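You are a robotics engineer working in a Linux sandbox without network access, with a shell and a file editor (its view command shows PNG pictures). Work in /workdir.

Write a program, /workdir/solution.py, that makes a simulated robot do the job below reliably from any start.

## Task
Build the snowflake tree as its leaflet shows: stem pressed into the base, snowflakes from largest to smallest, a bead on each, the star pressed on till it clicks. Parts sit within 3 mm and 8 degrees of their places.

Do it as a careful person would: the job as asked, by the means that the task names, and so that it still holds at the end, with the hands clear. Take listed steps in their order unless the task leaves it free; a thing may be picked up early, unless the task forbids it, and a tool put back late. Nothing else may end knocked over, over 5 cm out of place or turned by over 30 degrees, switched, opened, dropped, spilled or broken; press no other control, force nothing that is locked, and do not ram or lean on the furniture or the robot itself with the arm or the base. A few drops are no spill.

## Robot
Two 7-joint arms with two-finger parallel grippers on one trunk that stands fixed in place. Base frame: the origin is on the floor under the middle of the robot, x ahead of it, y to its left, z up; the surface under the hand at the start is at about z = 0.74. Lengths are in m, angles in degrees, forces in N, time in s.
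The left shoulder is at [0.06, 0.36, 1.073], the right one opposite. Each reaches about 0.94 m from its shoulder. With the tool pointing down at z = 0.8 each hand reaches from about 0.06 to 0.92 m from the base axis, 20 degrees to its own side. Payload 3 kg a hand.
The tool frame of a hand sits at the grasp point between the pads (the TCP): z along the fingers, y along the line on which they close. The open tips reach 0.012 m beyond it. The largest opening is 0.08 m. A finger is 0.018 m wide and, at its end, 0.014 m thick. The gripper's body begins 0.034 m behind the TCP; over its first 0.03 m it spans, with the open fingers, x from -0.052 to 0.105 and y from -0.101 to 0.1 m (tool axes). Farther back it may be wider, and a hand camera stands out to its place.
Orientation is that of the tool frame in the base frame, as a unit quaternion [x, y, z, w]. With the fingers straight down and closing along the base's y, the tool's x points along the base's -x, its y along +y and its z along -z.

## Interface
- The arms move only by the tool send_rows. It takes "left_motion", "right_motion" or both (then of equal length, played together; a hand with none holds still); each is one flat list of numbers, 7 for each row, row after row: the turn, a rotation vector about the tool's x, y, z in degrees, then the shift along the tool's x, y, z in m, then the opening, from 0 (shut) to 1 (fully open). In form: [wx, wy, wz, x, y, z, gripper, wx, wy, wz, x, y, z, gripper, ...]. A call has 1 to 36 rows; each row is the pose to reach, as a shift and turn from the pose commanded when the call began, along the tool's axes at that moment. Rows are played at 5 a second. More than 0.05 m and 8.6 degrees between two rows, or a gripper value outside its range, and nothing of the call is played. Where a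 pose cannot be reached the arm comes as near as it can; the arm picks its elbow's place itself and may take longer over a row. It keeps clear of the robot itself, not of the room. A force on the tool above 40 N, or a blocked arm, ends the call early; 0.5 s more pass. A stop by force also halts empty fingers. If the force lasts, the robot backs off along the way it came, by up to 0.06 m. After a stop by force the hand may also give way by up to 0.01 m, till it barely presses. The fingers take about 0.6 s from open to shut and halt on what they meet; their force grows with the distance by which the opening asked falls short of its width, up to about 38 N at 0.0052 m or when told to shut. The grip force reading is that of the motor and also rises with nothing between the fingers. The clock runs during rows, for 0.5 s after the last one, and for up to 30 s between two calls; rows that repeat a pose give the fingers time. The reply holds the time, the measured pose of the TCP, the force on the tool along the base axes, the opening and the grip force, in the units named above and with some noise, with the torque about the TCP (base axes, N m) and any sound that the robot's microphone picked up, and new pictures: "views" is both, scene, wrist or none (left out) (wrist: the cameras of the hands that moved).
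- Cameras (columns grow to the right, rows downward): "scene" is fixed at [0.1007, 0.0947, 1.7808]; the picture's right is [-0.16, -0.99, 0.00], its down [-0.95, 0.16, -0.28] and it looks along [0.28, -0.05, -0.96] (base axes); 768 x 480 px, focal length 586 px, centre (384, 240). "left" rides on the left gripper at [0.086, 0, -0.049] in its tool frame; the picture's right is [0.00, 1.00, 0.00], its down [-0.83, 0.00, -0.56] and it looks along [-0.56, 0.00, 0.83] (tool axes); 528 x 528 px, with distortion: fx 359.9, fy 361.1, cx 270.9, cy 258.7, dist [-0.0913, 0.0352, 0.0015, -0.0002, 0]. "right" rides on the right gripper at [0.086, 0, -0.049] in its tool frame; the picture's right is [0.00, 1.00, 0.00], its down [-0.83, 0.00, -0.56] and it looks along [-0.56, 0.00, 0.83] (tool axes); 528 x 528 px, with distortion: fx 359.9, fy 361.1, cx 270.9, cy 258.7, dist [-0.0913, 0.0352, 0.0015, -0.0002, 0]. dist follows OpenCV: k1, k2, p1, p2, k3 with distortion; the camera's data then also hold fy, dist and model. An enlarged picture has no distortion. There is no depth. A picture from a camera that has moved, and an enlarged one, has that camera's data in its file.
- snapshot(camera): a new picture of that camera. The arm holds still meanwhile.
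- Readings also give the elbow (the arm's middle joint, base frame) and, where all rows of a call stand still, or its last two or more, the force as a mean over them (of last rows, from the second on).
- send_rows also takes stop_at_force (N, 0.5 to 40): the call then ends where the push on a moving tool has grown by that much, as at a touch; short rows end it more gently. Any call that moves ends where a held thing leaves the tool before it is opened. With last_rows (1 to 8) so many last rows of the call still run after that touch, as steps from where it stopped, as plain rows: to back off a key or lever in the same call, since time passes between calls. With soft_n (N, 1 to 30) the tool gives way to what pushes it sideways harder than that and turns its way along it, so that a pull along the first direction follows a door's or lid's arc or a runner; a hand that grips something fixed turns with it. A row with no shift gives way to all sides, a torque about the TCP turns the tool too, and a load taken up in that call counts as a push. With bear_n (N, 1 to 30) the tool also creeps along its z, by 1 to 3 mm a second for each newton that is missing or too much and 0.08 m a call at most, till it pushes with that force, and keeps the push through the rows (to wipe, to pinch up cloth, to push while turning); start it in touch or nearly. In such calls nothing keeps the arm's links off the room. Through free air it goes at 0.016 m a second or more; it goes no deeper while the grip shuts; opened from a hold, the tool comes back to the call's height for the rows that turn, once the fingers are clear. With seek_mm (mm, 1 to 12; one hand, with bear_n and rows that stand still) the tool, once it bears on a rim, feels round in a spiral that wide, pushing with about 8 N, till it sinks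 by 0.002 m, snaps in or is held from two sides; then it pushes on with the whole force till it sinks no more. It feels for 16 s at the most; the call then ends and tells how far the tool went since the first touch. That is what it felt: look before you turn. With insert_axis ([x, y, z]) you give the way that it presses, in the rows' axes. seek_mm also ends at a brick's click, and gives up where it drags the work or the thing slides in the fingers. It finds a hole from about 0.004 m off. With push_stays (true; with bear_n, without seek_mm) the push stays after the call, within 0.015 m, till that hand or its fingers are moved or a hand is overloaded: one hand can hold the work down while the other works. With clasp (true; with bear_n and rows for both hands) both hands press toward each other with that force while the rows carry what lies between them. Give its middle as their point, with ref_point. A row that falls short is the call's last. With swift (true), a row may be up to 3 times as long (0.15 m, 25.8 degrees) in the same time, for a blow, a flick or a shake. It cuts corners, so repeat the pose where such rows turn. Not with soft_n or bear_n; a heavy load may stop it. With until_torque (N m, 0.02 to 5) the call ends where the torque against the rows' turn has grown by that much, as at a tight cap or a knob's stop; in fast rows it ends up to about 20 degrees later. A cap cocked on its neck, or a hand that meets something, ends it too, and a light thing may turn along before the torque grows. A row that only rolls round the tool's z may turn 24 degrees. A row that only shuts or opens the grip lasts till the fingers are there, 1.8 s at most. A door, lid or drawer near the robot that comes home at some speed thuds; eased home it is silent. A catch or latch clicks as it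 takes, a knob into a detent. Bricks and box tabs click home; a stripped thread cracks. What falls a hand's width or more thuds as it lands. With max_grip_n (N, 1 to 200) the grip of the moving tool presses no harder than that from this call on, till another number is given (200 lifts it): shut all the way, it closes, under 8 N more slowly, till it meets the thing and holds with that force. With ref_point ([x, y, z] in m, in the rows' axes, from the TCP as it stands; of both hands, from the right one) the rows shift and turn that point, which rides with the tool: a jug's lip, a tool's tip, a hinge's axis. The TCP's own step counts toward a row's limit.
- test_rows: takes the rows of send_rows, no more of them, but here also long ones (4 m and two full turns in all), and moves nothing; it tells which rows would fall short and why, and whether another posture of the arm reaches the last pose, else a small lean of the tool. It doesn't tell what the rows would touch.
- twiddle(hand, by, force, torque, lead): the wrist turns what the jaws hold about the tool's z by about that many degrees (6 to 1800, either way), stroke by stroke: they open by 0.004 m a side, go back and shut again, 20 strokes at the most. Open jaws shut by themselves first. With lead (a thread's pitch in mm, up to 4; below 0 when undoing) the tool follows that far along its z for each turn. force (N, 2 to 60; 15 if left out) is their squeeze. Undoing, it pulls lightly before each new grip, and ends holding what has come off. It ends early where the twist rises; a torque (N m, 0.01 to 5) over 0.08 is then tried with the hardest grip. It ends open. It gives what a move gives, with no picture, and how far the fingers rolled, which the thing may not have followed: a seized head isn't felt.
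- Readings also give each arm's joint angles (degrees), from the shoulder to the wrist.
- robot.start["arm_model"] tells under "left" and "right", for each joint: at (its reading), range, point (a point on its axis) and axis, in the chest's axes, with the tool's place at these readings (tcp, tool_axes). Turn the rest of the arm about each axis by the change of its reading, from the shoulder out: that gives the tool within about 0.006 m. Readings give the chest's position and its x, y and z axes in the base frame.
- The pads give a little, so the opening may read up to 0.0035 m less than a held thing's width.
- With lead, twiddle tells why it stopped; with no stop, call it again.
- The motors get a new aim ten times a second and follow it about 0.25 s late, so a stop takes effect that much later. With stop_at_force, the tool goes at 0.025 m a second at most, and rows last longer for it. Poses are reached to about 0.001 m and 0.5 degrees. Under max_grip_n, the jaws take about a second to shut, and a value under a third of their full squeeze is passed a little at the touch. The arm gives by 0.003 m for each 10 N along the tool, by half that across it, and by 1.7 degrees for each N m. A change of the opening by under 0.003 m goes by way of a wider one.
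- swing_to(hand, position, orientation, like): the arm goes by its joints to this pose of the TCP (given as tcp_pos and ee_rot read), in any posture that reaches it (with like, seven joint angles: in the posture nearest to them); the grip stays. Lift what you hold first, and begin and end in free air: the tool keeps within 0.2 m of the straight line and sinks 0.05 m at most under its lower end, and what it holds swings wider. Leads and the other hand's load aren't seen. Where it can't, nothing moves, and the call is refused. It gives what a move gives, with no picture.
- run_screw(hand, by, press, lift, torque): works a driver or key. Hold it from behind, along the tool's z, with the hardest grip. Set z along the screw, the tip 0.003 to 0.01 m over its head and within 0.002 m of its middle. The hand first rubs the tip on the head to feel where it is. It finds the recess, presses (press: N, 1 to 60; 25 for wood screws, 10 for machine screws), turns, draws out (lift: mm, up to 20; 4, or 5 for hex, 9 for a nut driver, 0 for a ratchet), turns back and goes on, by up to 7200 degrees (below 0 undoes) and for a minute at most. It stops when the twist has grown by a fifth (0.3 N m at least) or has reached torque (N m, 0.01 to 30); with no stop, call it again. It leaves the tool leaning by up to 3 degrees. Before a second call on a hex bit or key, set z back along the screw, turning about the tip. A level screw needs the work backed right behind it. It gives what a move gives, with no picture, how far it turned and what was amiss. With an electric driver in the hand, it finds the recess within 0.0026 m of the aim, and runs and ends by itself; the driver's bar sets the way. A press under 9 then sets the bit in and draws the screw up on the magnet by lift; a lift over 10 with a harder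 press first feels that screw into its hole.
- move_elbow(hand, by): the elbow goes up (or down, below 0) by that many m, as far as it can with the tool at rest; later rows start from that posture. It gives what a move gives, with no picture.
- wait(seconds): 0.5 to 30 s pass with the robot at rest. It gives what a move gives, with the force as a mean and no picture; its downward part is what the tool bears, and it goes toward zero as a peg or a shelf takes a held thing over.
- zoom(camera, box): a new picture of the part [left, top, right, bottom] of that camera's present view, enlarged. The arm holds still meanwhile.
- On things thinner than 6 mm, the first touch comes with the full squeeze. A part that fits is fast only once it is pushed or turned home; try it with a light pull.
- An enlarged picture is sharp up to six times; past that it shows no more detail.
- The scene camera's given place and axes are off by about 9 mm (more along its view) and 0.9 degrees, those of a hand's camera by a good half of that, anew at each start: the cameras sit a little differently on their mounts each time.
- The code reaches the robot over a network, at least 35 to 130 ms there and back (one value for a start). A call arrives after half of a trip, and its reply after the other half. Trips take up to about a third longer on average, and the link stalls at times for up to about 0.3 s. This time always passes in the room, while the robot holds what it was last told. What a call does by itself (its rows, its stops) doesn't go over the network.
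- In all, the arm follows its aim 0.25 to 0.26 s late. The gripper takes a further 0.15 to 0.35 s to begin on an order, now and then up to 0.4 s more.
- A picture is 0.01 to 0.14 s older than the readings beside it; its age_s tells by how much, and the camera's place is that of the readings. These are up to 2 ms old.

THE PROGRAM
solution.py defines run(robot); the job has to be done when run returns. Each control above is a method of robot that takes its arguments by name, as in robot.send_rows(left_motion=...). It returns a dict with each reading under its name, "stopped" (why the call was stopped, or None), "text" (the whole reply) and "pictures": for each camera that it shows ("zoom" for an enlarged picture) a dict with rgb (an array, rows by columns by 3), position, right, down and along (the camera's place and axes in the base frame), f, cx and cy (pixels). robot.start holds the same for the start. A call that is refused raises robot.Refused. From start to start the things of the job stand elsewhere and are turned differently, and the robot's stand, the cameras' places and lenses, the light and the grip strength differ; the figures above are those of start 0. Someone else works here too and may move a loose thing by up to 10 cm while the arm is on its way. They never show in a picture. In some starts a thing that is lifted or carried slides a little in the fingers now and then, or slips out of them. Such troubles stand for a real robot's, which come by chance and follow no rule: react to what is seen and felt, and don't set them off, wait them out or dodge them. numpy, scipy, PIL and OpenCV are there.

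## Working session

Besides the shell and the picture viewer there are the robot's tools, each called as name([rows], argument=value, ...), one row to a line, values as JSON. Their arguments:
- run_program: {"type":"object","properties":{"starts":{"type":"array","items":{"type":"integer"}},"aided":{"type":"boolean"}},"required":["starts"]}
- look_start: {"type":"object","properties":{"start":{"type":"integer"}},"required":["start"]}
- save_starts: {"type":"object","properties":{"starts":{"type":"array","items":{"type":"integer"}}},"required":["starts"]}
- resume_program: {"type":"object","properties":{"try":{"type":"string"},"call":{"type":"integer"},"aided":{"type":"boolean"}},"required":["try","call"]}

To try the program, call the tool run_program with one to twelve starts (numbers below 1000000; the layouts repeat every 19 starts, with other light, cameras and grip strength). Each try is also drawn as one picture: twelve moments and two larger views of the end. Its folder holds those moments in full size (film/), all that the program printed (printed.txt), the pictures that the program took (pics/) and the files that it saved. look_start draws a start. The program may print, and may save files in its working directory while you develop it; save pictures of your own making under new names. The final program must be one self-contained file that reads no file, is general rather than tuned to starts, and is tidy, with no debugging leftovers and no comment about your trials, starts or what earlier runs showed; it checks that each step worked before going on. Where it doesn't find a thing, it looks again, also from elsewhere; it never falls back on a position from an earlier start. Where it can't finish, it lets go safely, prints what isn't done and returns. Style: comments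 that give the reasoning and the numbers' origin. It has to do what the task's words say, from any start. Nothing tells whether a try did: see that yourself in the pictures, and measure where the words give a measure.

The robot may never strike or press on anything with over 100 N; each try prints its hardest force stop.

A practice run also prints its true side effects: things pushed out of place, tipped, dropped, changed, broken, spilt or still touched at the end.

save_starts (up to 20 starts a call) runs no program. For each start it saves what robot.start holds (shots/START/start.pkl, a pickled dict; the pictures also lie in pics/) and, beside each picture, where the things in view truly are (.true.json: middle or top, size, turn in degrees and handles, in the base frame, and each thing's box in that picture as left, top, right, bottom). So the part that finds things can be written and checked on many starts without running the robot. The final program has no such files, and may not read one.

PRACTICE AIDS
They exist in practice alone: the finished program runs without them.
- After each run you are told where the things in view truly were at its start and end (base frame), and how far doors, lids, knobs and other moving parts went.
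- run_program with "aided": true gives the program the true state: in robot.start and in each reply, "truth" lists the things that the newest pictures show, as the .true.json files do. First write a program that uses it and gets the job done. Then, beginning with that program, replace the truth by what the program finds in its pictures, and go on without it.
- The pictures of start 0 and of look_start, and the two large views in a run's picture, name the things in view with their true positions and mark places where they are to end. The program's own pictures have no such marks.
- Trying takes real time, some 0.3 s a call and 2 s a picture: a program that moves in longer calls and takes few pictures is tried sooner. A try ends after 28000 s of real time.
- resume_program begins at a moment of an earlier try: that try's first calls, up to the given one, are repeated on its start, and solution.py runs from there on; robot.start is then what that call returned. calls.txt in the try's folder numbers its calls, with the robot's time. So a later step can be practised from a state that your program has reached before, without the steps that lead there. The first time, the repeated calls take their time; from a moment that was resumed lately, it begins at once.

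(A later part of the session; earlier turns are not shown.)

```bash
cd /workdir; cat dev/p8_job.py
```

```text
# ------------------------------------------------------------------ the job

TRIES = 8
GRIP_FORCE = {"flake": 25, "bead": 15, "stem": 200, "star": 200}  # 200 is no limit: these two are pressed


def seat_of(shape, level=0):
    """A part's place in the tree's frame. The collar is 24 mm high, a flake 4 mm and a bead 15 mm.

    The leaflet's view from above has the green flakes' tips and the star along the mat, and the white
    flakes' tips between the green ones.
    """
    height = {"stem": 0.0, "flake": 0.026 + 0.019 * level, "bead": 0.0355 + 0.019 * level, "star": 0.193}[shape.kind]
    return pose(turn_about("z", 90 if shape.colour in ("green", "gold") else 0), UP * height)


def entry_of(shape, level=0):
    """How far over its seat a part is when it just meets the base or the stem's tip."""
    return -STEM.bottom if shape is STEM else STEM.top - seat_of(shape, level)[2, 3] - shape.bottom


STEPS = ([("stem", STEM, 0)] + [(f"{shape.kind} {level + 1}", shape, level) for level, flake in enumerate(FLAKES)
                                for shape in (flake, BEAD)] + [("star", STAR, 0)])
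FINISHED_TREE = alone(BASE) + [(shape, seat_of(shape, level)) for _, shape, level in STEPS[:-1]]


class Builder(Scout):
    """Handles the parts, and sets right what goes wrong with them."""

    def __init__(self, robot):
        super().__init__(robot)
        self.troubles = Mishap, robot.Refused
        self.plan = None  # the one under way
        self.failed = []  # those that ended in a mishap
        self.handy = []  # beads that can wait where they lie

    @property
    def steps_left(self):
        return STEPS[max(len(self.world.built) - 1, 0):]

    # ---- taking and carrying

    def choose(self, parts, target):
        """A plan for the nearest of these parts that can be set down quietly, else for any; or None."""
        loud = None
        for part in sorted(parts, key=lambda part: apart(part.place[:3, 3], target.seat[:3, 3])):
            for plan in plans(self.arms, part, self.world.heights(part), target, self.failed)[:8]:
                if self.reaches(plan.arm, shifted(plan.hand, UP * 0.06), plan.hand,
                                shifted(plan.end, UP * (target.most_fall + 0.03)), shifted(plan.end, UP * plan.fall)):
                    if plan.fall < QUIET_FALL + 0.005:
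                        return plan
                    loud = loud or plan
                    break
        return loud

    def grip(self, plan):
        """Shut the fingers on the part. False if it has shifted so far that the grip has to be chosen anew."""
        self.plan = plan
        part, arm, hand, shape = plan.part, plan.arm, plan.hand, plan.part.shape
        placing = np.linalg.inv(hand) @ part.place
        above = UP * max(0.04, apply(part.place, shape.corners)[:, 2].max() + 0.027 - hand[2, 3])
        self.go(arm, shifted(hand, above))
        arm.set_fingers(plan.width + SLACK)
        shift, turn = self.inspect(arm, part)
        if shift > 0.003 or turn > 12:
            return False
        if shape is BEAD:
            hand = shifted(hand, part.place[:3, 3] - apply(hand, placing[:3, 3]))
        else:
            hand = part.place @ np.linalg.inv(placing)
        arm.settle(shifted(hand, above))
        # Slowly where a finger could meet the mat or the table, which do not give.
        touched = arm.feel_to(shifted(hand, UP * 0.015), 0.004) or arm.feel_to(hand, 0.0012)
        if touched and arm.hand[2, 3] > hand[2, 3] + 0.003:
            raise Mishap("the fingers met something on the way down")
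        arm.settle(pose(hand[:3, :3], [*hand[:2, 3], np.clip(arm.hand[2, 3], hand[2, 3], hand[2, 3] + 0.001)]))
        if not self.is_still_there(arm, part):
            arm.line(shifted(arm.hand, above))
            return False
        tips = apply(hand, finger_skin(round(arm.gap * 1000)))[:, 2].min()
        if shape is not BEAD and tips < self.world.level_at(hand[:3, 3]) + TIP_ROOM + 0.001:
            # A thin part that lies on the ground needs every millimetre of the pads: feel for the ground.
            arm.feel_to(shifted(hand, -UP * 2 * TIP_ROOM), 0.0007)
            arm.line(shifted(arm.hand, UP * 0.0005))
        arm.set_fingers(0.0, GRIP_FORCE[shape.kind])
        if not plan.width - 0.0045 < arm.gap < plan.width + 0.003:  # the pads give by up to 3.5 mm
            raise Mishap(f"the fingers closed to {arm.gap * 1000:.0f} mm, not on its {plan.width * 1000:.0f} mm")
        arm.load = Load(shape, np.linalg.inv(arm.hand) @ part.place, arm.gap, arm.hand)
        if shape.kind != "flake":  # closing draws the part's axis into the middle between the pads
            arm.load.placing[1, 3] -= arm.load.held_point[1]
        self.world.loose.remove(part)
        return True

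    def pick(self, plan):
        """Grip the part and lift it off its post. False if the grip has to be chosen anew."""
        if not self.grip(plan):
            return False
        arm = plan.arm
        if arm.line(shifted(arm.hand, UP * 0.025), 0.005, stop_at_force=12):
            arm.line(arm.load.taken_at, 0.005, stop_at_force=12)
            arm.set_fingers(plan.width + SLACK)
            raise Mishap("it does not come free")
        return True

    def show_star(self, arm):
        """The hand's own camera sees only the star's edge, so turn its face to the parked camera for a look."""
        straight = arm.hand
        face = bearing((straight @ arm.load.placing)[:3, 1])
        askew = wrapped(bearing(self.other(arm).hand[:3, 3] - straight[:3, 3]) - face, 180)
        turned = pose(turn_about("z", askew - np.clip(askew, -35, 35)) @ straight[:3, :3], straight[:3, 3])
        if arm.strain(turned) < np.inf:
            arm.line(turned)
        points = framing(STAR, arm.hand @ arm.load.placing)
        self.inspect_load(arm, [self.watch(arm, points), arm.look(points)])
        arm.line(straight)

    def bring(self, arm, target_of, entry, at_tree=True):
        """Hold the load true over its seat, 4 mm above where it starts to engage (`entry` over the seat).

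        Returns the hand pose that seats it and how far above that the hand has to stop.
        """
        load = arm.load

        def aim(**costs):
            _, hand, fall = target_of().best_hand(arm, load.shape, load.placing, load.gap + 0.001, arm.hand, **costs)
            if hand is None:
                raise Mishap("it lies in the fingers so that it cannot be seated")
            return hand, fall

        def look(below):
            points = framing(load.shape, arm.hand @ load.placing)
            if load.shape is STEM:  # its foot matters, and the base's hole
                points = points[STEM.corners[:, 2] < 0.03]
            points = np.vstack([points, points - UP * below])
            views = [arm.look(points)] + ([self.watch(arm, points)] if load.shape is STAR else [])
            self.inspect_load(arm, views)
            return views

        for _ in range(3):
            self.go(arm, shifted(aim()[0], UP * (entry + 0.018)))
            if load.shape is STAR and abs(load.placing[1, 1]) > 0.7:
                self.show_star(arm)
            views = look(0.03)
            if not at_tree or self.inspect_tree(views):
                break
            arm.line(shifted(arm.hand, UP * 0.03))
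            self.find_tree_again()
        else:
            raise Mishap("the tree cannot be made out under it")
        for _ in range(4):
            hand, fall = aim(cost_per_degree=1)  # now that it is there, the hand keeps its heading if it can
            shift, turn = difference(arm.hand @ load.placing, shifted(hand, UP * (entry + 0.004)) @ load.placing)
            if shift < 0.0012 and turn < (4 if load.shape is BEAD else 2):
                return hand, fall
            if turn > 5:  # a large turn swings the part down, so it is made higher up
                arm.line(shifted(hand, UP * (entry + 0.018)))
            arm.settle(shifted(hand, UP * (entry + 0.004)), 0.0006)
            look(0.01)
        raise Mishap("it does not stay put in the fingers")

    def let_go(self, arm, above):
        """Open, and draw the hand straight up to that height."""
        arm.set_fingers(min(arm.gap + SLACK, FULL_OPENING))
        arm.line(shifted(arm.hand, UP * max(above - arm.hand[2, 3], 0.0)), 0.015)

    # ---- putting parts on the tree

    def tree_target(self, shape, level=0):
        """The seat, moved under the stem's tip as that sways."""
        world = self.world
        # A threaded part may be let go once it is 15 mm down the stem.
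        most_fall = 0.002 if shape in (STEM, STAR) else entry_of(shape, level) - 0.015
        return Target(shifted(world.tree @ seat_of(shape, level), world.sway), world.heights(), most_fall)

    def thread(self, arm, level):
        """Thread the load on the stem, take it down as far as the hand can go and let go."""
        world, load, shape = self.world, arm.load, arm.load.shape
        entry = entry_of(shape, level)
        for _ in range(4):
            hand, fall = self.bring(arm, lambda: self.tree_target(shape, level), entry)
            # On the tip it would tilt in the fingers under less force than can be felt, so look as well.
            stopped = arm.line(shifted(hand, UP * (entry - 0.010)), 0.002, stop_at_force=TOUCH)
            shift, turn = self.inspect_load(arm, [arm.look(framing(shape, arm.hand @ load.placing))])
            if not stopped and shift < 0.003 and turn < (12 if shape is BEAD else 5):
                break
            arm.line(shifted(arm.hand, UP * 0.025), 0.005)
        else:
            raise Mishap("it does not go onto the stem")
        # The way down ends on the upright, which also sets a swaying stem straight.
        arm.feel_to(shifted(hand, UP * max(fall, 0.001) - world.sway), 0.004)
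        self.let_go(arm, world.tree[2, 3] + STEM.top + 0.045)

    def press_home(self, arm):
        """Press the stem into the base, or the star onto the stem, till it clicks."""
        world, shape = self.world, arm.load.shape
        entry = entry_of(shape)
        for _ in range(4):
            hand, _ = self.bring(arm, lambda: self.tree_target(shape), entry)
            arm.line(shifted(hand, UP * 0.002), 0.001, stop_at_force=TOUCH + 1)
            if arm.hand[2, 3] - hand[2, 3] > entry - 0.005:  # on the rim: feel round for the hole
                arm.send([arm.hand] * 5, bear_n=8, seek_mm=3, insert_axis=(-UP @ arm.hand[:3, :3]).tolist())
            if arm.hand[2, 3] - hand[2, 3] < entry - 0.005:
                # The click comes at 8 to 15 N. The arm gives 3 mm for each 10 N, hence the long stroke.
                for force in (16, 24, 32):
                    if not arm.clicked:
                        arm.line(shifted(arm.hand, UP * (hand[2, 3] - 0.012 - arm.hand[2, 3])), 0.0007,
                                 stop_at_force=force)
            if arm.clicked:
                break
            arm.line(shifted(hand, UP * (entry + 0.018)), 0.004)
        else:
            raise Mishap("it does not click home")
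        self.let_go_upright(arm)

    def let_go_upright(self, arm):
        """Bring the held stem or star over the base's hole, and let go."""
        world, load = self.world, arm.load
        off = (apply(arm.hand, load.held_point) - world.tree[:3, 3]) * [1, 1, 0]
        arm.line(shifted(arm.hand, -off), 0.001, stop_at_force=8)
        world.sway = np.zeros(3)
        self.let_go(arm, (world.tree @ seat_of(load.shape))[2, 3] + load.shape.top + 0.045)

    def check_seat(self, views):
        """Look for the next part on the tree. True if it is there: then it counts as built, or as loose if amiss."""
        world, (name, shape, level) = self.world, self.steps_left[0]
        seat = seat_of(shape, level)
        turns = [(0, 0, turn) for turn in (10, -10, 20, -20, 30) if shape.step]
        group = alone(bare_stem(0.024) if shape is STEM else shape)
        place, quality = fit(group, world.swayed_tree @ seat, views, [3, 3, 8, 1.5, 1.5, 4], turns, reach=0.006)
        found = np.linalg.inv(world.swayed_tree @ seat) @ place
        if quality < GOOD_FIT or apart(found[:3, 3], (0, 0)) > 0.005 or found[2, 3] < -0.006:
            return False
        turn = wrapped(bearing(found[:3, 0]), shape.step) if shape.step else 0.0
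        # The job allows 8 degrees; 2 of them are left for the fit's error.
        if self.plan.arm.clicked if shape in (STEM, STAR) else found[2, 3] < 0.006 and abs(turn) < 6:
            world.built.append((shape, seat @ pose(turn_about("z", turn))))
        else:
            print(f"{name}: it is on the tree, but not in its seat")
            world.loose.append(Part(self.plan.part.name, shape, place))
        return True

    def put_on(self):
        """One try at putting the next part on the tree."""
        world, (name, shape, level) = self.world, self.steps_left[0]
        if all(part.shape is not shape for part in world.loose):
            self.sweep()
        parts = [part for part in world.loose if part.shape is shape]
        if not parts:
            raise GiveUp(f"{name} is not found")
        plan = self.choose(parts, self.tree_target(shape, level))
        if plan is None:
            self.set_aside(parts)
        elif self.pick(plan):
            arm = plan.arm
            arm.clicked = False
            if shape in (STEM, STAR):
                self.press_home(arm)
            else:
                self.thread(arm, level)
            points = np.vstack([framing(shape, world.tree @ seat_of(shape, level)),
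                                apply(world.tree, ring(0.01, STEM.top))])
            views = [arm.look(points)] + ([self.watch(arm, points)] if shape is STAR else [])
            if not self.check_seat(views):
                raise Mishap("it is not seen in its seat")
            if shape is not STAR:
                self.inspect_tree(views)

    def straighten(self):
        """The stem's play in the base is 3 mm at the star. Measure it there; if need be, set the tree upright."""
        world, arm = self.world, self.plan.arm
        seat = world.tree @ seat_of(STAR)
        for _ in range(3):
            views = self.view_from(arm, seat[:3, 3], 0.22, bearing(-world.tree[:3, 0]), 15)
            place, quality = fit(alone(STAR), seat, views + [self.watch(arm, framing(STAR, seat))], [1, 1, 3, 3, 3, 1.5])
            if quality < GOOD_FIT:
                raise GiveUp("the star is not seen on the finished tree")
            if apart(place[:3, 3], seat[:3, 3]) < 0.0018:
                return
            world.loose = [Part("star", STAR, place)]
            plan = self.choose(world.loose, self.tree_target(STAR))
            if plan and self.grip(plan):
                arm = plan.arm
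                self.let_go_upright(arm)
        raise GiveUp("the tree does not stay upright")

    # ---- moving parts about, and setting mishaps right

    def free_seat(self, shape, side):
        """A place on the mat with room for the part and the fingers, before the tree and toward that side of it."""
        world = self.world
        flat = (abs(world.heights() - world.mat[2, 3]) < 0.001) & ~within(world.tree[:3, 3], 0.1)
        room = ndimage.distance_transform_edt(flat) * CELL
        handy = world.tree[:2, 3] + [-0.11, 0.1 * np.sign(side[1] - world.tree[1, 3])]
        costs = np.linalg.norm(CELL_PLACES - handy, axis=-1) + 20 * np.maximum(shape.radius + 0.025 - room, 0)
        return pose(place=[*CELL_PLACES.reshape(-1, 2)[np.argmin(costs)], world.mat[2, 3] - shape.bottom])

    def set_aside(self, parts):
        """Move one of these flakes or beads, which no hand can bring to the tree, to where that is easier."""
        world, shape = self.world, parts[0].shape
        # A bead tipped by less than 44 degrees drops onto its flat end.
        target = Target(self.free_seat(shape, parts[0].place[:3, 3]), world.heights(), 0.008,
                        (0, -15, 15, -30, 30) if shape is BEAD else (0,))
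        plan = None if shape in (STEM, STAR) else self.choose(parts, target)
        if plan is None:
            raise GiveUp(f"no hand can bring {parts[0].name} to the tree")
        if self.pick(plan):
            hand, fall = self.bring(plan.arm, lambda: target, 0.01, at_tree=False)
            plan.arm.feel_to(shifted(hand, UP * max(fall - TIP_ROOM, 0.0005)), 0.0012)
            turn = shape.upright(plan.arm.hand @ plan.arm.load.placing)[:3, :3]
            place = pose(turn_between(turn[:, 2], UP) @ turn, target.seat[:3, 3])
            self.let_go(plan.arm, place[2, 3] + 0.05)
            world.loose.append(Part(plan.part.name, shape, place))

    def make_room(self):
        """Move the beads that could not be reached once the whole tree stands beside them."""
        world = self.world
        for _ in range(TRIES):
            target = self.tree_target(BEAD, len(FLAKES) - 1)
            beads = [part for part in world.loose if part.shape is BEAD and part not in self.handy]
            boxed_in = [part for part in beads if not plans(self.arms, part, world.heights(part, FINISHED_TREE), target)]
            self.handy += [part for part in beads if part not in boxed_in]
            if not boxed_in:
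                return
            try:
                self.attempt(self.set_aside, boxed_in)
            except GiveUp:  # no hand gets at them from here; their turn may come while the tree is low
                self.handy += boxed_in

    def put_down(self, arm):
        """Lower the load as it was taken and let go: stem and star onto their holders, the others onto the mat."""
        load, hand = arm.load, arm.load.taken_at
        if load.shape not in (STEM, STAR):
            hand = shifted(hand, self.free_seat(load.shape, hand[:3, 3])[:3, 3] - apply(hand, load.placing[:3, 3]))
        self.go(arm, shifted(hand, UP * 0.04))
        arm.feel_to(hand, 0.002)

    def free_hand(self, arm):
        """Leave the hand empty and 5 cm over what it worked on."""
        for _ in range(2):
            if arm.load:
                with contextlib.suppress(*self.troubles):
                    self.put_down(arm)
                    break
        self.let_go(arm, arm.hand[2, 3] + 0.05)

    def attempt(self, action, *arguments):
        """Do it; after a mishap, free the hand and find the part again."""
        self.plan = None
        try:
            action(*arguments)
        except self.troubles as trouble:
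            print(f"{self.plan.part.name if self.plan else 'planning'}: {trouble}")
            if self.plan:
                self.failed.append(self.plan)
                self.free_hand(self.plan.arm)
                with contextlib.suppress(*self.troubles):
                    self.find_again(self.plan.part, self.plan.arm)

    def find_again(self, part, arm):
        """Look round where the part lay or left the hand, which may be on the tree, and then everywhere."""
        world = self.world
        spot = part.place[:3, 3] if part in world.loose else arm.hand[:3, 3]
        world.loose = [other for other in world.loose if other is not part]
        self.unfound.append((part.name, part.shape))
        views = self.look_round(spot, 0.30)
        if part.shape is self.steps_left[0][1] and apart(spot, world.tree[:3, 3]) < 0.1 and self.check_seat(views):
            self.unfound.pop()
        else:
            self.search(views, within(spot, 0.2))
            self.sweep()

    def build(self):
        self.survey()
        for step in STEPS:
            for _ in range(TRIES):
                if step in self.steps_left:
                    self.make_room()
                    self.attempt(self.put_on)
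            if step in self.steps_left:
                raise GiveUp(f"{step[0]} would not go on")
        self.straighten()

    def stand_back(self):
        """Leave both hands empty and clear of the work."""
        for arm in sorted(self.arms, key=lambda arm: arm in self.parked):
            with contextlib.suppress(*self.troubles):
                if arm.load:
                    self.free_hand(arm)
                self.park(arm)


def run(robot):
    builder = Builder(robot)
    try:
        builder.build()
        print("The tree is built.")
    except (GiveUp, Mishap, robot.Refused) as reason:
        left = ", ".join(name for name, _, _ in builder.steps_left) or "the last check"
        print(f"Stopped, because {reason}. Not done: {left}.")
    finally:
        builder.stand_back()
```

```bash
cd /workdir; cat dev/debug.py dev/exp.py dev/ed.py; ls runs; free -m; nproc; df -h /workdir | tail -1
```

```text
# ======================= DEBUG HARNESS (not in the final file)
import time as _time, traceback as _tb, pickle as _pk
np.set_printoptions(precision=4, suppress=True, linewidth=170)
_log = open('log.txt', 'w'); _S = {'n': 0, 'calls': 0, 'truth': [], 't': 0, 'pics': 0, 'quiet': False}
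def _say(*a): print('[%d %.0fs]' % (_S['calls'], _S['t']), *a, file=_log, flush=True)
_vinit = View.__init__
def _keep(self, picture, lens):
    _vinit(self, picture, lens); rgb = np.ascontiguousarray(picture['rgb'])
    if 'dist' in picture: rgb = cv2.undistort(rgb, np.array([[self.focal[0],0,self.centre[0]],[0,self.focal[1],self.centre[1]],[0,0,1]]), np.asarray(picture['dist'],float))
    self.rgb = rgb; self.call = _S['calls']
View.__init__ = _keep
def _draw(view, items, text):
    im = view.rgb[..., ::-1].copy(); im[view.hidden > 0] = im[view.hidden > 0]*.7+np.array([70,0,0])
    for shape, place in items:
        for P, _, _ in contours(shape, place, view):
            for p in view.project(apply(place, P)) if len(P) else []:
                if abs(p).max() < 3000: cv2.circle(im, (int(p[0]*16), int(p[1]*16)), 14, (255,255,0), -1, cv2.LINE_AA, 4)
    cv2.putText(im, text, (3, 520), 0, .6, (0,255,255), 2); return im
def _truth(shape, place):
    c = place[:3,3] + place[:3,2]*{'stem': .0775, 'star': -.005}.get(shape.kind, 0)
    T = [t for t in _S['truth'] if shape.kind in t['name'] and (shape.kind != 'flake' or abs(max(t['size'])-2*shape.radius) < .004)]
    if not T: return ''
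    t = min(T, key=lambda t: np.linalg.norm(t['centre']-c))
    return 'ERR %s yaw %.1f truetilt %s' % (((c-t['centre'])*1e3).round(1), wrapped(bearing(place[:3,0])-t['yaw'], shape.step or 1e-9), t['tilt'])
_fit = fit
def fit(group, guess, views, doubt, turns=(), pivot=None, reach=0.005):
    place, q = _fit(group, guess, views, doubt, turns, pivot, reach)
    if not _S['quiet']:
        import sys; f = sys._getframe(1); who = f.f_code.co_name
        _S['n'] += 1
        _say('  fit%03d' % _S['n'], who, group[0][0].kind, 'q %.2f' % q, 'd', ((place[:3,3]-guess[:3,3])*1e3).round(1), '%.1f deg' % difference(place, guess)[1], 'tilt %.1f' % angle_between(place[:3,2], UP), _truth(group[0][0], place))
        if _S['truth'] or q < .6:
            _pk.dump(dict(who=who, kind=group[0][0].kind, radius=group[0][0].radius, guess=guess, place=place, doubt=doubt, pivot=pivot, reach=reach, truth=_S['truth'],
                views=[dict(jpg=cv2.imencode('.png', v.rgb)[1], frame=v.frame, focal=v.focal, centre=v.centre, cast=v.lens.cast, hidden=np.packbits(v.hidden)) for v in views]), open('d%03d.pkl' % _S['n'], 'wb'))
        for i, v in enumerate(views[:2]):
            cv2.imwrite('f%03d%s.jpg' % (_S['n'], 'b'*i), _draw(v, [(s, place@seat) for s, seat in group], '%s c%d q%.2f' % (who, v.call, q)), [1, 85])
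    return place, q
_find_all = find_all
def find_all(shape, views, world, area, wanted, support=0.0):
    _S['quiet'] = True; r = _find_all(shape, views, world, area, wanted, support); _S['quiet'] = False
    for p in r: _say('  found', shape.kind, p[:3,3], 'tilt %.0f' % angle_between(p[:3,2], UP), _truth(shape, p))
    if len(r) < wanted: _say('  MISSING', shape.kind, wanted-len(r), support)
    return r
_calibrate = calibrate
def calibrate(views, lens):
    r = _calibrate(views, lens); _say('calib', len(views), np.array(r), views[0].lens.seat[:3,3]*1e3, views[0].lens.cast); return r
def _wrap(name, show=lambda a, r: ''):
    f = getattr(Builder, name)
    def g(self, *a, **k):
        if name not in ('choose', 'bring', 'check_seat'): _say(name, [n for n,_,_ in self.steps_left[:1]])
        t = _time.process_time()
        try: r = f(self, *a, **k)
        except Mishap as e: _say('MISHAP in', name, e); raise
        s = show(a, r)
        if s: _say(' ', name, s, 'cpu %.1f' % (_time.process_time()-t))
        return r
    setattr(Builder, name, g)
def _hs(h): return '%s head %.0f tilt %.0f' % (h[:3,3].round(3), heading_of(h), angle_between(h[:3,2], -UP))
_wrap('choose', lambda a, r: 'NONE' if r is None else '%s %s %s cost %.1f fall %.3f' % (r.part.name, r.arm.side, _hs(r.hand), r.cost, r.fall))
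_wrap('bring', lambda a, r: '%s fall %.3f' % (_hs(r[0]), r[1]))
for _n in ('pick', 'thread', 'press_home', 'set_aside', 'look_round', 'put_down', 'straighten', 'find_tree_again'): _wrap(_n)
_wrap('check_seat', lambda a, r: str(r))
_it = Builder.inspect_tree
def _itree(self, views):
    r = _it(self, views); _say('  tree', r, self.world.tree[:2,3], 'sway', (self.world.sway[:2]*1e3).round(1)); return r
Builder.inspect_tree = _itree
_travel = Arm.travel
def _tr(self, end, heights):
    try: _travel(self, end, heights)
    finally: _say('  travel', self.side, _hs(end), 'J', np.round(self.readings[self.side+'_joint angles']).astype(int), 'model roll %.0f bend %.0f' % self.posture(self.hand)[2:])
Arm.travel = _tr
_survey = Builder.survey
def _sv(self):
    _survey(self); H = self.world.heights()
    cv2.imwrite('heights.png', cv2.applyColorMap((np.sqrt(np.clip((H-.735)/.3,0,1))*255).astype(np.uint8), cv2.COLORMAP_TURBO)[::-1,::-1][:550])
Builder.survey = _sv
class _Spy:
    def __init__(s, robot): s.robot, s.start, s.Refused = robot, robot.start, robot.Refused; _S['truth'] = robot.start.get('truth', [])
    def __getattr__(s, name):
        def call(**k):
            r = getattr(s.robot, name)(**k); _S['calls'] += 1; _S['t'] = r.get('time', _S['t'])
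            if r.get('pictures') and 'truth' in r: _S['truth'] = r['truth'] + [t for t in _S['truth'] if 'bead' in t['name'] and all(apart(t['centre'], u['centre']) > .002 for u in r['truth']) or t['name'] not in [u['name'] for u in r['truth']]]
            extra = [l for l in r['text'].split('\n') if l.strip() and not l.startswith(('left_', 'right_', 'chest', 'time', 'truth', 'every row', 'left joints allow', 'right joints allow'))]
            if name in ('move_elbow', 'swing_to'): _say('   ', name)
            if name == 'send_rows' and (r['stopped'] or extra) or name == 'test_rows' and extra:
                side = 'left' if 'left_motion' in k else 'right'
                _say('   ', name, side, {a: b for a, b in k.items() if 'motion' not in a}, r.get(side+'_tcp_pos'), r.get(side+'_wrist_force'), r.get(side+'_finger_gap'), r['stopped'], ' | '.join(extra)[:170])
            return r
        return call
_run = run
def run(robot):
    try: _run(_Spy(robot))
    except Exception: _say(_tb.format_exc()); print(_tb.format_exc()[-400:])
    _say('end cpu %.0f' % _time.process_time())

# ======================= FAULT EXPERIMENTS (not in the final file)
MODES = {(0, 0): 'turn', (15, 0): 'lift', (10, 0): 'over', (5, -5): 'way'}
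_done = set()
def _mode(self): return MODES.get(tuple(int(round(v*20))*5 for v in self.world.mat[:2,3]-[.45,.02]))
def _once(self, mode, names):
    name = self.steps_left[0][0]
    if _mode(self) == mode and name in names and name not in _done and self.plan.part.shape is self.steps_left[0][1]:
        _done.add(name); _say('FAULT', mode, name); return True
def _drop(arm):
    arm.opening = arm.gap + .012; load = arm.load; arm.load = None; arm.send([arm.hand]*2); arm.opening = 0; arm.load = load; arm.send([arm.hand]*8)
_thread = Builder.thread
def _th(self, arm, level):
    if _once(self, 'turn', ('flake 1', 'flake 2', 'flake 4', 'flake 7')):
        tt = self.tree_target
        def turned(*a):
            t = tt(*a); t.seat = t.seat @ pose(turn_about('z', 14)); return t
        self.tree_target = turned
        try: return _thread(self, arm, level)
        finally: del self.tree_target
    return _thread(self, arm, level)
Builder.thread = _th
_bring = Builder.bring
def _br(self, arm, target_of, entry, at_tree=True):
    if at_tree and _once(self, 'lift', ('stem', 'flake 1', 'bead 1', 'flake 6', 'star')): _drop(arm)
    if at_tree and _once(self, 'way', ('stem', 'flake 2', 'bead 3', 'star')):
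        end = shifted(self.plan.end, UP*(entry+.018)); path = arm.glide(arm.hand, end, .01); self.go(arm, path[len(path)//3]); _drop(arm)
    r = _bring(self, arm, target_of, entry, at_tree)
    if at_tree and _once(self, 'over', ('stem', 'flake 2', 'bead 2', 'flake 5', 'bead 6', 'star')):
        arm.line(shifted(arm.hand, [.004,.004,.014])); _drop(arm)
    return r
Builder.bring = _br
def edit(p, *pairs):
    p='/workdir/dev/'+p; s=open(p).read()
    for a,b in pairs:
        assert s.count(a)==1,(p,a,s.count(a))
        s=s.replace(a,b)
    open(p,'w').write(s)
def between(p, a, b, new):
    p='/workdir/dev/'+p; s=open(p).read(); i=s.index(a); j=s.index(b,i+1) if b else len(s)
    open(p,'w').write(s[:i]+new+s[j:])
002_start4
003_start0
004_start3
005_start4
006_start4
007_start4
008_start4
009_start1
009_start10
009_start11
009_start2
009_start5
009_start8
010_start6
010_start7
010_start9
011_start0
012_start0
013_start0
014_start0
015_start0
015_start1
015_start2
015_start3
016_start0
016_start1
016_start5
016_start8
017_start1
017_start12
017_start13
017_start15
017_start16
017_start18
017_start2
017_start3
017_start5
017_start6
017_start7
017_start9
018_start0
018_start10
018_start14
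018_start4
018_start7
018_start9
               total        used        free      shared  buff/cache   available
Mem:            3984         331        3265          13         618        3653
Swap:              0           0           0
2
/dev/vda        252G  3.0G   79G   4% /
```

```bash
cd /workdir; cat dev/t15.py | head -40; echo ------; cat dev/off2.py; echo ------; cat dev/t19.py; echo -----; cat dev/t18.py; echo ----; grep -n "fit\|choose\|MISHAP\|found bead" runs/018_start9/log.txt | head -40 | cut -c1-190
```

```text
exec(open('/workdir/dev/t14.py').read())
def tilt(p): return min(angle_between(p[:3,2],UP),angle_between(p[:3,2],-UP))
SETS=[(w,k,list(cases(w,k,'016*'))) for w,k in (('inspect','bead'),('inspect_load','bead'),('inspect_load','star'),('inspect_load','stem'),('inspect_load','flake'),('check_seat','star'))]
for SW in (0,.0002,.0004):
  for who,kind,S in SETS:
    R=[]
    for d in S[::2 if len(S)>40 else 1]:
        t=d['true']; g=d['guess']
        sh={'bead':BEAD,'star':STAR,'stem':STEM}.get(kind) or min(FLAKES,key=lambda f:abs(f.radius-d['radius']))
        turns=[(0,11,0),(0,-11,0),(12,0,0),(-12,0,0),(0,0,12),(0,0,-12),(0,22,0),(0,-22,0),(0,33,0),(0,-33,0)] if (who,kind)==('inspect_load','bead') else ()
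        p,q=fit(STEM_OVER_BASE if sh is STEM else alone(sh),g,d['V'],d['doubt'],turns,d['pivot'],d['reach'])
        c=p[:3,3]+p[:3,2]*{'stem':.0775,'star':-.005}.get(kind,0)
        if q>0: R.append((q,apart(c,t['centre'])*1e3,abs(tilt(p)-min(t['tilt'],180-t['tilt'])),d['file'][9:-4]))
    A=np.array([r[:3] for r in R]); print(SW,who,kind,len(R),'q',np.percentile(A[:,0],[0,10,50]).round(2),'err',np.percentile(A[:,1],[50,90,100]).round(1),'tilt',np.percentile(A[:,2],[50,90,100]).round(1))
------
# replay a run's survey offline
exec(open('/workdir/dev/off.py').read())
for f in ('p5_arm','p6_plan','p7_scout','p8_job'): exec(open(f'/workdir/dev/{f}.py').read())
import pickle, re as _re
class Rob: Refused=KeyError
def hs(h): return '%s h%.0f t%.0f' % (h[:3,3].round(3), heading_of(h), angle_between(h[:3,2], -UP))
def hmap(H): return cv2.applyColorMap((np.sqrt(np.clip((H-.735)/.3,0,1))*255).astype(np.uint8),cv2.COLORMAP_TURBO)[::-1,::-1][:550]
def replay(run, n=14):
    s=int(run.split('start')[1]); rob=Rob(); rob.start=pickle.load(open(f'shots/{s%19}/start.pkl','rb')); B=Builder(rob)
    fs=[f for f in sorted(glob.glob(f'runs/{run}/pics/*.png')) if not _re.search('/000_|scene|zoom',f)][:n]
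    views=[]; own={'left':[],'right':[]}
    for f in fs:
        side='left' if 'left' in f else 'right'; arm=B.arms[side=='right']; v=View(pic(f),arm.lens)
        hand=v.given@np.linalg.inv(arm.mount); arm.readings[side+'_tcp_pos']=hand[:3,3]; arm.readings[side+'_ee_rot']=Rotation.from_matrix(hand[:3,:3]).as_quat()
        arm.hide_in(v)
        if not own[side]: v.learn_cast()
        own[side].append(v); views.append(v)
    res=[calibrate(own[a.side][1:],a.lens) for a in B.arms]
    for a in B.arms: a.lens.doubt=.0008
    h,t,_=np.mean(res,axis=0); m=find_mat(views,h)
    m=pose(turn_about('z',wrapped(t,90)),[*(m[:2,3]+[.012,-.012]),h])
    for reach in (.02,.005): m,q=fit(alone(MAT),m,views,[0.01,0.01,0.1,20,20,0.01],reach=reach)
    B.world.mat=m; print('mat',m[:3,3],'%.2f q %.2f'%(bearing(m[:3,0]),q),end=' ')
    return B,views,truth(s)
------
exec(open('/workdir/dev/off2.py').read())
def world_of(s):
    rob=Rob(); rob.start=pickle.load(open(f'shots/{s}/start.pkl','rb')); B=Builder(rob); W=B.world
    d=pickle.load(open(f'/workdir/worlds/w_{s}.pkl','rb')); W.mat,W.ground,W.fixtures,W.tree=d['mat'],d['ground'],d['fixtures'],d['tree']; W.built=alone(BASE)
    sh={'stem':STEM,'star':STAR,'bead':BEAD,**{f'flake {i+1}':f for i,f in enumerate(FLAKES)}}
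    W.loose=[Part(n,sh[n],p) for n,p in d['loose']]
    return B,W
if 't19' in sys.argv[0]:
  for s in map(int,sys.argv[1:]):
    B,W=world_of(s); tg=B.tree_target(BEAD,6)
    for p in W.loose:
        if p.shape is BEAD:
            r=plans(B.arms,p,W.heights(p,FINISHED_TREE),tg)
            loc=apply(np.linalg.inv(W.mat),p.place[:3,3]); tilt=angle_between(p.place[:3,2],UP)
            if not r or r[0].cost>12 or tilt>20:
                r2=plans(B.arms,p,W.heights(p),Target(B.free_seat(BEAD,p.place[:3,3]),W.heights(),.008,(0,-15,15,-30,30)))
                f=lambda r:'%s %s c%.1f rise %.1f'%(r[0].arm.side[0],hs(r[0].hand),r[0].cost,(apply(r[0].hand,UP*.003)[2]-p.place[2,3])*1e3) if r else 'NONE'
                print(s,'loc',(loc*1e3).round(),'tilt %.0f/%.0f'%(tilt,bearing(p.place[:3,2])),f(r),'| aside',f(r2),flush=True)
-----
exec(open('/workdir/dev/off2.py').read())
_fit=fit; Q=[]
def fit(group,*a,**k):
    p,q=_fit(group,*a,**k); Q.append((group[0][0],p,q)); return p,q
for run in sys.argv[1:]:
    B,views,T=replay(run); W=B.world; W.ground=map_ground(views,W.mat); Q.clear(); t0=time.process_time()
    B.unfound = ([("base", BASE), ("stem", STEM), ("star", STAR)] + [("bead", BEAD)] * 7 + [(f"flake {level + 1}", flake) for level, flake in enumerate(FLAKES)])
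    B.find_in(views, W.on_mat(CELL_PLACES, 0.15))
    for p in W.loose: W.note_fixture(p)
    TB=[t for t in T if 'bead' in t['name']]
    tq=[q for s,p,q in Q if s is BEAD and min(apart(t['centre'],p[:3,3]) for t in TB)<.005]; fq=[q for s,p,q in Q if s is BEAD and min(apart(t['centre'],p[:3,3]) for t in TB)>=.005]
    print(run,'unfound',[n for n,_ in B.unfound],'true q',np.sort(tq).round(2),'false q',np.round(fq,2),'others min %.2f'%min(max(q for s,p,q in Q if s is sh) for sh in [BASE,STEM,STAR]+FLAKES),'cpu %.0f'%(time.process_time()-t0))
    pickle.dump(dict(mat=W.mat,ground=W.ground,fixtures=W.fixtures,tree=W.tree,loose=[(p.name,p.place) for p in W.loose]),open(f'/workdir/worlds/w_{run.split("start")[1]}.pkl','wb'))
----
24:[54 89s]   fit001 survey mat q 0.88 d [2.5 5.  0. ] 0.1 deg tilt 0.0 
25:[54 89s]   fit002 survey mat q 0.88 d [ 0. -0.  0.] 0.0 deg tilt 0.0 
29:[54 89s]   found bead [ 0.8099 -0.0005  0.7599] tilt 11 ERR [-0.1  0.5  0.9] yaw -0.0 truetilt 0
30:[54 89s]   found bead [ 0.4522 -0.3058  0.7468] tilt 0 ERR [ 1.2 -0.8 -0.2] yaw -0.0 truetilt 180
31:[54 89s]   found bead [ 0.4693 -0.2542  0.7468] tilt 0 ERR [ 1.3 -0.2 -0.2] yaw -0.0 truetilt 0
32:[54 89s]   found bead [ 0.5891 -0.0328  0.7588] tilt 0 ERR [ 1.1  0.2 -0.2] yaw -0.0 truetilt 0
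33:[54 89s]   found bead [ 0.7629 -0.1563  0.7588] tilt 0 ERR [ 0.9  0.7 -0.2] yaw -0.0 truetilt 0
34:[54 89s]   found bead [ 0.6284 -0.2685  0.7588] tilt 0 ERR [ 1.4  0.5 -0.2] yaw 0.0 truetilt 0
35:[54 89s]   found bead [ 0.8252 -0.1384  0.752 ] tilt 67 ERR [-0.8  0.6  1. ] yaw 0.0 truetilt 55
45:[57 126s]   choose bead right [ 0.828 -0.138  0.762] head -175 tilt 8 cost 17.8 fall 0.006 cpu 2.5
49:[62 136s]   fit003 inspect bead q 0.48 d [ 2.7 -0.5 -3.6] 71.4 deg tilt 124.5 ERR [ 2.   0.1 -2.6] yaw 0.0 truetilt 55
51:[62 136s]   choose NONE cpu 0.8
52:[63 136s]   choose stem right [ 0.651 -0.229  0.919] head 135 tilt 0 cost 0.2 fall 0.000 cpu 0.3
55:[66 145s]   fit004 inspect stem q 0.69 d [-0.6 -0.7 -0.1] 1.8 deg tilt 0.2 ERR [ 0.6  0.2 -0.3] yaw -0.0 truetilt 0
56:[70 152s]   fit005 is_still_there stem q 0.88 d [-0.1  0.2 -0. ] 0.8 deg tilt 0.7 ERR [ 1.3 -0.5 -0.2] yaw 0.0 truetilt 0
59:[74 158s]   fit006 inspect_load stem q 0.94 d [ 0.5  0.5 -1. ] 0.7 deg tilt 0.5 ERR [ 0.7 -0.6 -1.8] yaw 0.0 truetilt 0
60:[74 158s]   fit007 inspect_tree base q 0.98 d [-0.2 -0.1  0.2] 0.0 deg tilt 0.0 
62:[76 159s]   fit008 inspect_load stem q 0.90 d [ 0.2 -0.3 -0.3] 0.5 deg tilt 0.4 ERR [ 0.8  0.2 -2.4] yaw 0.0 truetilt 1
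66:[84 177s]   fit009 check_seat stem q 0.91 d [-0.4  0.2 -1.4] 1.2 deg tilt 0.5 ERR [ 0.9  0.  -1.6] yaw -0.0 truetilt 0
68:[84 177s]   fit010 inspect_tree stem q 0.76 d [ 0.2 -0.3  0.9] 0.7 deg tilt 0.6 ERR [0.3 0.5 0.7] yaw 0.0 truetilt 0
71:[87 184s]   choose flake 1 left [0.755 0.168 0.771] head 120 tilt 0 cost 8.6 fall 0.066 cpu 0.2
74:[91 191s]   fit011 inspect flake q 0.95 d [-0.7 -0.3  0.4] 0.3 deg tilt 0.2 ERR [ 1.1  0.  -0.2] yaw 0.0 truetilt 0
75:[96 199s]   fit012 is_still_there flake q 0.98 d [0.  0.1 0.4] 0.2 deg tilt 0.2 ERR [ 1.1  0.2 -0.2] yaw 0.0 truetilt 0
78:[101 210s]   fit013 inspect_load flake q 0.97 d [1.9 0.7 0.5] 0.8 deg tilt 0.3 ERR [ 1.  -0.8 -0.1] yaw -0.2 truetilt 0
79:[101 210s]   fit014 inspect_tree stem q 0.58 d [0.5 0.4 0.2] 0.7 deg tilt 0.9 ERR [0.4 0.1 0.1] yaw -0.0 truetilt 0
81:[104 212s]   fit015 inspect_load flake q 0.98 d [0.  0.  0.2] 0.1 deg tilt 0.3 ERR [1.1 0.2 0.1] yaw -0.2 truetilt 0
83:[106 214s]   fit016 inspect_load flake q 0.98 d [ 0.1 -0.2 -0.1] 0.1 deg tilt 0.3 ERR [ 0.6 -0.1 -0.3] yaw -0.2 truetilt 0
84:[110 223s]   fit017 check_seat flake q 0.92 d [1.1 0.5 1. ] 0.5 deg tilt 0.9 ERR [ 1.7 -0.3  0.4] yaw 0.2 truetilt 0
86:[110 223s]   fit018 inspect_tree stem q 0.85 d [0.8 0.4 0.2] 0.4 deg tilt 0.3 ERR [ 1.2  0.6 -0.9] yaw 0.0 truetilt 0
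89:[114 234s]   choose bead right [ 0.589 -0.031  0.769] head -75 tilt 40 cost 11.1 fall 0.029 cpu 9.9
93:[119 250s]   fit019 inspect bead q 1.00 d [-0.4  0.1  0.9] 1.8 deg tilt 1.7 ERR [0.6 0.3 0.8] yaw -0.0 truetilt 0
94:[119 250s]   fit020 inspect bead q 1.00 d [-0.   0.1  0.5] 1.7 deg tilt 1.2 ERR [0.6 0.4 0.3] yaw -0.0 truetilt 0
95:[123 257s]   fit021 is_still_there bead q 0.88 d [0.  0.  0.3] 1.0 deg tilt 1.0 ERR [0.6 0.4 0.1] yaw -0.0 truetilt 0
98:[127 265s]   fit022 inspect_load bead q 0.88 d [0.7 0.2 1. ] 1.5 deg tilt 1.8 ERR [ 1.2  0.8 -1. ] yaw -0.0 truetilt 1
99:[127 265s]   fit023 inspect_tree stem q 0.72 d [0.4 0.5 0.3] 0.5 deg tilt 0.6 ERR [ 0.8  1.5 -0.8] yaw -0.0 truetilt 0
101:[131 269s]   fit024 inspect_load bead q 0.91 d [-0.1  0.1  0.2] 0.2 deg tilt 0.4 ERR [ 1.   0.1 -0.6] yaw 0.0 truetilt 1
102:[133 270s]   fit025 inspect_load bead q 0.90 d [-0.2 -0.3 -0.3] 0.3 deg tilt 0.1 ERR [ 0.3 -0.1 -0.7] yaw 0.0 truetilt 2
104:[135 272s]   fit026 inspect_load bead q 0.90 d [ 0.1 -0.1  0.1] 0.1 deg tilt 0.1 ERR [ 0.4  0.3 -0.4] yaw 0.0 truetilt 2
105:[140 283s]   fit027 check_seat bead q 0.81 d [ 0.5 -0.5  1.2] 2.6 deg tilt 1.6 ERR [0.3 0.2 0. ] yaw 0.0 truetilt 0
107:[140 283s]   fit028 inspect_tree stem q 0.84 d [0.2 0.8 0.2] 0.8 deg tilt 0.1 ERR [ 1.2  1.  -0.9] yaw -0.0 truetilt 0
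```

```bash
cd /workdir; grep -n "is_still_there\|inspect bead\|choose\|found bead" runs/018_start7/log.txt | cut -c1-190 | (head -14; echo ...; tail -24); cat dev/t14.py | head -30
```

```text
30:[55 93s]   found bead [ 0.4582 -0.2751  0.7471] tilt 0 ERR [ 0.2 -0.1  0.1] yaw 0.0 truetilt 180
31:[55 93s]   found bead [ 0.5068 -0.017   0.7591] tilt 0 ERR [-0.2  0.   0.1] yaw -0.0 truetilt 0
32:[55 93s]   found bead [0.6084 0.0584 0.7591] tilt 0 ERR [-0.6  0.4  0.1] yaw -0.0 truetilt 0
33:[55 93s]   found bead [0.8526 0.1444 0.7471] tilt 0 ERR [-0.4  1.4  0.1] yaw 0.0 truetilt 180
34:[55 93s]   found bead [ 0.5628 -0.0478  0.7591] tilt 0 ERR [-0.2  0.2  0.1] yaw -0.0 truetilt 0
35:[55 93s]   found bead [ 0.6316 -0.4243  0.7471] tilt 14 ERR [1.6 0.7 0.1] yaw 0.0 truetilt 180
36:[55 93s]   found bead [ 0.4738 -0.2157  0.7497] tilt 53 ERR [ 0.8  0.3 -0.3] yaw -0.0 truetilt 54
45:[58 130s]   choose stem right [ 0.65  -0.179  0.92 ] head 135 tilt 0 cost 0.1 fall 0.000 cpu 0.6
49:[67 147s]   fit004 is_still_there stem q 0.89 d [ 0.3  0.1 -0. ] 0.1 deg tilt 0.0 ERR [-0.1 -0.   0. ] yaw 0.0 truetilt 0
66:[86 191s]   choose flake 1 left [0.716 0.218 0.772] head 60 tilt 0 cost 6.6 fall 0.066 cpu 0.2
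71:[95 206s]   fit011 is_still_there flake q 0.99 d [ 0.  -0.1  0.1] 0.2 deg tilt 0.2 ERR [-0.6  0.  -0.4] yaw 0.2 truetilt 0
84:[108 226s]   choose bead left [0.607 0.058 0.77 ] head 15 tilt 40 cost 11.0 fall 0.029 cpu 7.0
87:[112 241s]   fit018 inspect bead q 1.00 d [ 0.1 -0.3  1.5] 1.2 deg tilt 1.2 ERR [-0.4  0.1  1.6] yaw 0.0 truetilt 0
88:[112 241s]   fit019 inspect bead q 1.00 d [-0.1 -0.   0.6] 0.9 deg tilt 0.8 ERR [-0.6  0.   0.7] yaw -0.0 truetilt 0
...
exec(open('/workdir/dev/off.py').read())
import pickle
def load_view(d):
    rgb=cv2.imdecode(d['jpg'],1); L=Lens(); L.cast=d['cast']; F=d['frame']
    v=View(dict(rgb=rgb,right=F[:3,0],down=F[:3,1],along=F[:3,2],position=F[:3,3],f=d['focal'][0],fy=d['focal'][1],cx=d['centre'][0]+.5,cy=d['centre'][1]+.5),L)
    v.hidden=np.unpackbits(d['hidden'])[:v.light.size].reshape(v.light.shape); return v
def cases(who,kind,runs='*'):
    seen=set()
    for f in sorted(glob.glob(f'runs/{runs}/d*.pkl')):
        d=pickle.load(open(f,'rb')); key=d['views'][0]['frame'].tobytes()
        if d['who']==who and d['kind']==kind and key not in seen:
            seen.add(key); d['file']=f; d['V']=[load_view(v) for v in d['views']]
            T=[t for t in d['truth'] if kind in t['name']]; d['true']=min(T,key=lambda t:np.linalg.norm(t['centre']-d['guess'][:3,3])) if T else None
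            yield d
if __name__=='__main__' and 't14' in sys.argv[0]:
  rng=np.random.default_rng(0); ims=[]
  for d in cases('inspect_load','bead'):
    t=d['true']
    if t['tilt']>5: continue
    T=pose(place=t['centre']); pv=d['pivot']; out=[]
    for k,(ang,sh) in enumerate([(0,0),(0,2),(0,-2),(12,1),(-12,1),(25,2),(-25,-2),(0,4),(0,-4)]):
        g=shifted(pose(turn_by(pv[:3,1]*np.radians(ang)),T[:3,3]),pv[:3,:3]@np.array([.83,0,.56])*sh/1e3)
        p,q=fit_turned([(BEAD,np.eye(4))],g,d['V'],[4,8,4,1.5,1,1.5],[(0,11*k,0) for k in (1,-1,2,-2,3,-3)],pose(pv[:3,:3],g[:3,3]),.006); out.append('%.1f/%.0f/%.2f'%(apart(p[:3,3],T[:3,3])*1e3,angle_between(p[:3,2],UP),q))
        if k==0: ims.append(picture_of(d['V'][0],[(BEAD,p)],250))
    print(d['file'][-20:-4],t['tilt'],*out)
  montage(ims,6)
```

```bash
cd /workdir; tail -30 runs/018_start7/log.txt | cut -c1-190; grep -c . runs/018_start7/log.txt; ls runs/018_start9/f003* ; python dev/mont.py 2>&1 | tail -2; cat dev/mont.py
```

```text
[342 643s] pick ['bead 5']
[343 652s]   travel right [ 0.471 -0.216  0.795] head 2 tilt 0 J [  16   17    3  148   -4   15 -160] model roll -117 bend 15
[345 653s]   fit093 inspect bead q 0.66 d [-0.1  0.  -0. ] 0.9 deg tilt 56.1 ERR [-2.   0.4 -2.1] yaw -0.0 truetilt 54
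[349 660s]   fit094 is_still_there bead q 0.00 d [0. 0. 0.] 0.0 deg tilt 56.1 ERR [-2.   0.4 -2.1] yaw -0.0 truetilt 54
[351 662s]     test_rows right {} None None None None right hand would fall short: row 5, 6, 7, 8 (row 5: joint 2, 7 at its end (1 is at the shoulder); short by 0.024 m and 68.0 degrees; ano
[352 662s]   choose bead right [ 0.471 -0.216  0.755] head 3 tilt 0 cost 13.6 fall 0.008 cpu 7.0
[352 662s] pick ['bead 5']
[353 671s]   travel right [ 0.471 -0.216  0.795] head 3 tilt 0 J [  14   17    4  148   -5   15 -160] model roll -119 bend 15
[355 672s]   fit095 inspect bead q 0.65 d [-0.  -0.1 -0.2] 2.7 deg tilt 55.4 ERR [-2.   0.4 -2.3] yaw 0.0 truetilt 54
[358 679s]   fit096 is_still_there bead q 0.00 d [0. 0. 0.] 0.0 deg tilt 55.4 ERR [-2.   0.4 -2.3] yaw -0.0 truetilt 54
[360 680s]     test_rows right {} None None None None right hand would fall short: row 4, 5, 6, 7, 8, 9 (row 4: joint 7 at its end (1 is at the shoulder); short by 0.001 m and 83.0 degrees; 
[361 680s]   choose bead right [ 0.471 -0.216  0.755] head 3 tilt 0 cost 13.5 fall 0.008 cpu 6.9
[361 680s] pick ['bead 5']
[362 689s]   travel right [ 0.471 -0.216  0.795] head 3 tilt 0 J [  15   17    4  148   -4   15 -160] model roll -118 bend 15
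[364 690s]   fit097 inspect bead q 0.66 d [-0.1 -0.1  0.1] 2.6 deg tilt 55.4 ERR [-2.1  0.3 -2.2] yaw -0.0 truetilt 54
[368 698s]   fit098 is_still_there bead q 0.00 d [0. 0. 0.] 0.0 deg tilt 55.4 ERR [-2.1  0.3 -2.2] yaw 0.0 truetilt 54
[370 699s]     test_rows right {} None None None None right hand would fall short: row 4, 5, 6, 7, 8, 9 (row 4: joint 7 at its end (1 is at the shoulder); short by 0.001 m and 82.0 degrees; 
[371 699s]   choose bead right [ 0.471 -0.216  0.755] head 2 tilt 0 cost 13.4 fall 0.008 cpu 7.3
[371 699s] pick ['bead 5']
[372 708s]   travel right [ 0.471 -0.216  0.795] head 2 tilt 0 J [  14   17    4  148   -5   15 -158] model roll -117 bend 14
[374 710s]   fit099 inspect bead q 0.67 d [ 0.  -0.1  0.1] 1.6 deg tilt 56.0 ERR [-2.1  0.2 -2.2] yaw 0.0 truetilt 54
[377 716s]   fit100 is_still_there bead q 0.00 d [0. 0. 0.] 0.0 deg tilt 56.0 ERR [-2.1  0.2 -2.2] yaw 0.0 truetilt 54
[379 718s]     test_rows right {} None None None None right hand would fall short: row 5, 6, 7, 8 (row 5: joint 2, 7 at its end (1 is at the shoulder); short by 0.024 m and 67.0 degrees; ano
[380 718s]   choose bead right [ 0.471 -0.216  0.755] head 2 tilt 0 cost 13.5 fall 0.008 cpu 8.0
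[380 718s] pick ['bead 5']
[381 728s]   travel right [ 0.471 -0.216  0.795] head 2 tilt 0 J [  15   17    4  148   -4   15 -159] model roll -117 bend 15
[383 729s]   fit101 inspect bead q 0.66 d [ 0.   0.1 -0.1] 1.3 deg tilt 55.4 ERR [-2.1  0.2 -2.3] yaw 0.0 truetilt 54
[386 735s]   fit102 is_still_there bead q 0.00 d [0. 0. 0.] 0.0 deg tilt 55.4 ERR [-2.1  0.2 -2.3] yaw -0.0 truetilt 54
[389 744s]   travel right [ 0.441 -0.431  1.109] head -122 tilt 39 J [-11 -34 -13 151  37  61 -98] model roll -58 bend 66
[389 744s] end cpu 158
283
runs/018_start9/f003.jpg
                          ~~~~~~~~^^^
IndexError: list index out of range
import sys, cv2, numpy as np
# usage: mont.py out cols size rot180(0/1) files...
out, cols, size, rt = sys.argv[1], int(sys.argv[2]), int(sys.argv[3]), int(sys.argv[4])
ims=[]
for f in sys.argv[5:]:
    im=cv2.imread(f)
    if rt: im=cv2.rotate(im,cv2.ROTATE_180)
    h,w=im.shape[:2]; s=size/max(h,w)
    im=cv2.resize(im,(round(w*s),round(h*s)),interpolation=cv2.INTER_AREA if s<1 else cv2.INTER_CUBIC)
    c=np.zeros((size,size,3),np.uint8); c[:im.shape[0],:im.shape[1]]=im
    cv2.putText(c,f.split('/')[-1][:-4],(3,14),0,0.5,(0,255,255),1)
    ims.append(c)
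while len(ims)%cols: ims.append(np.zeros_like(ims[0]))
cv2.imwrite(out,np.vstack([np.hstack(ims[i:i+cols]) for i in range(0,len(ims),cols)]))
```

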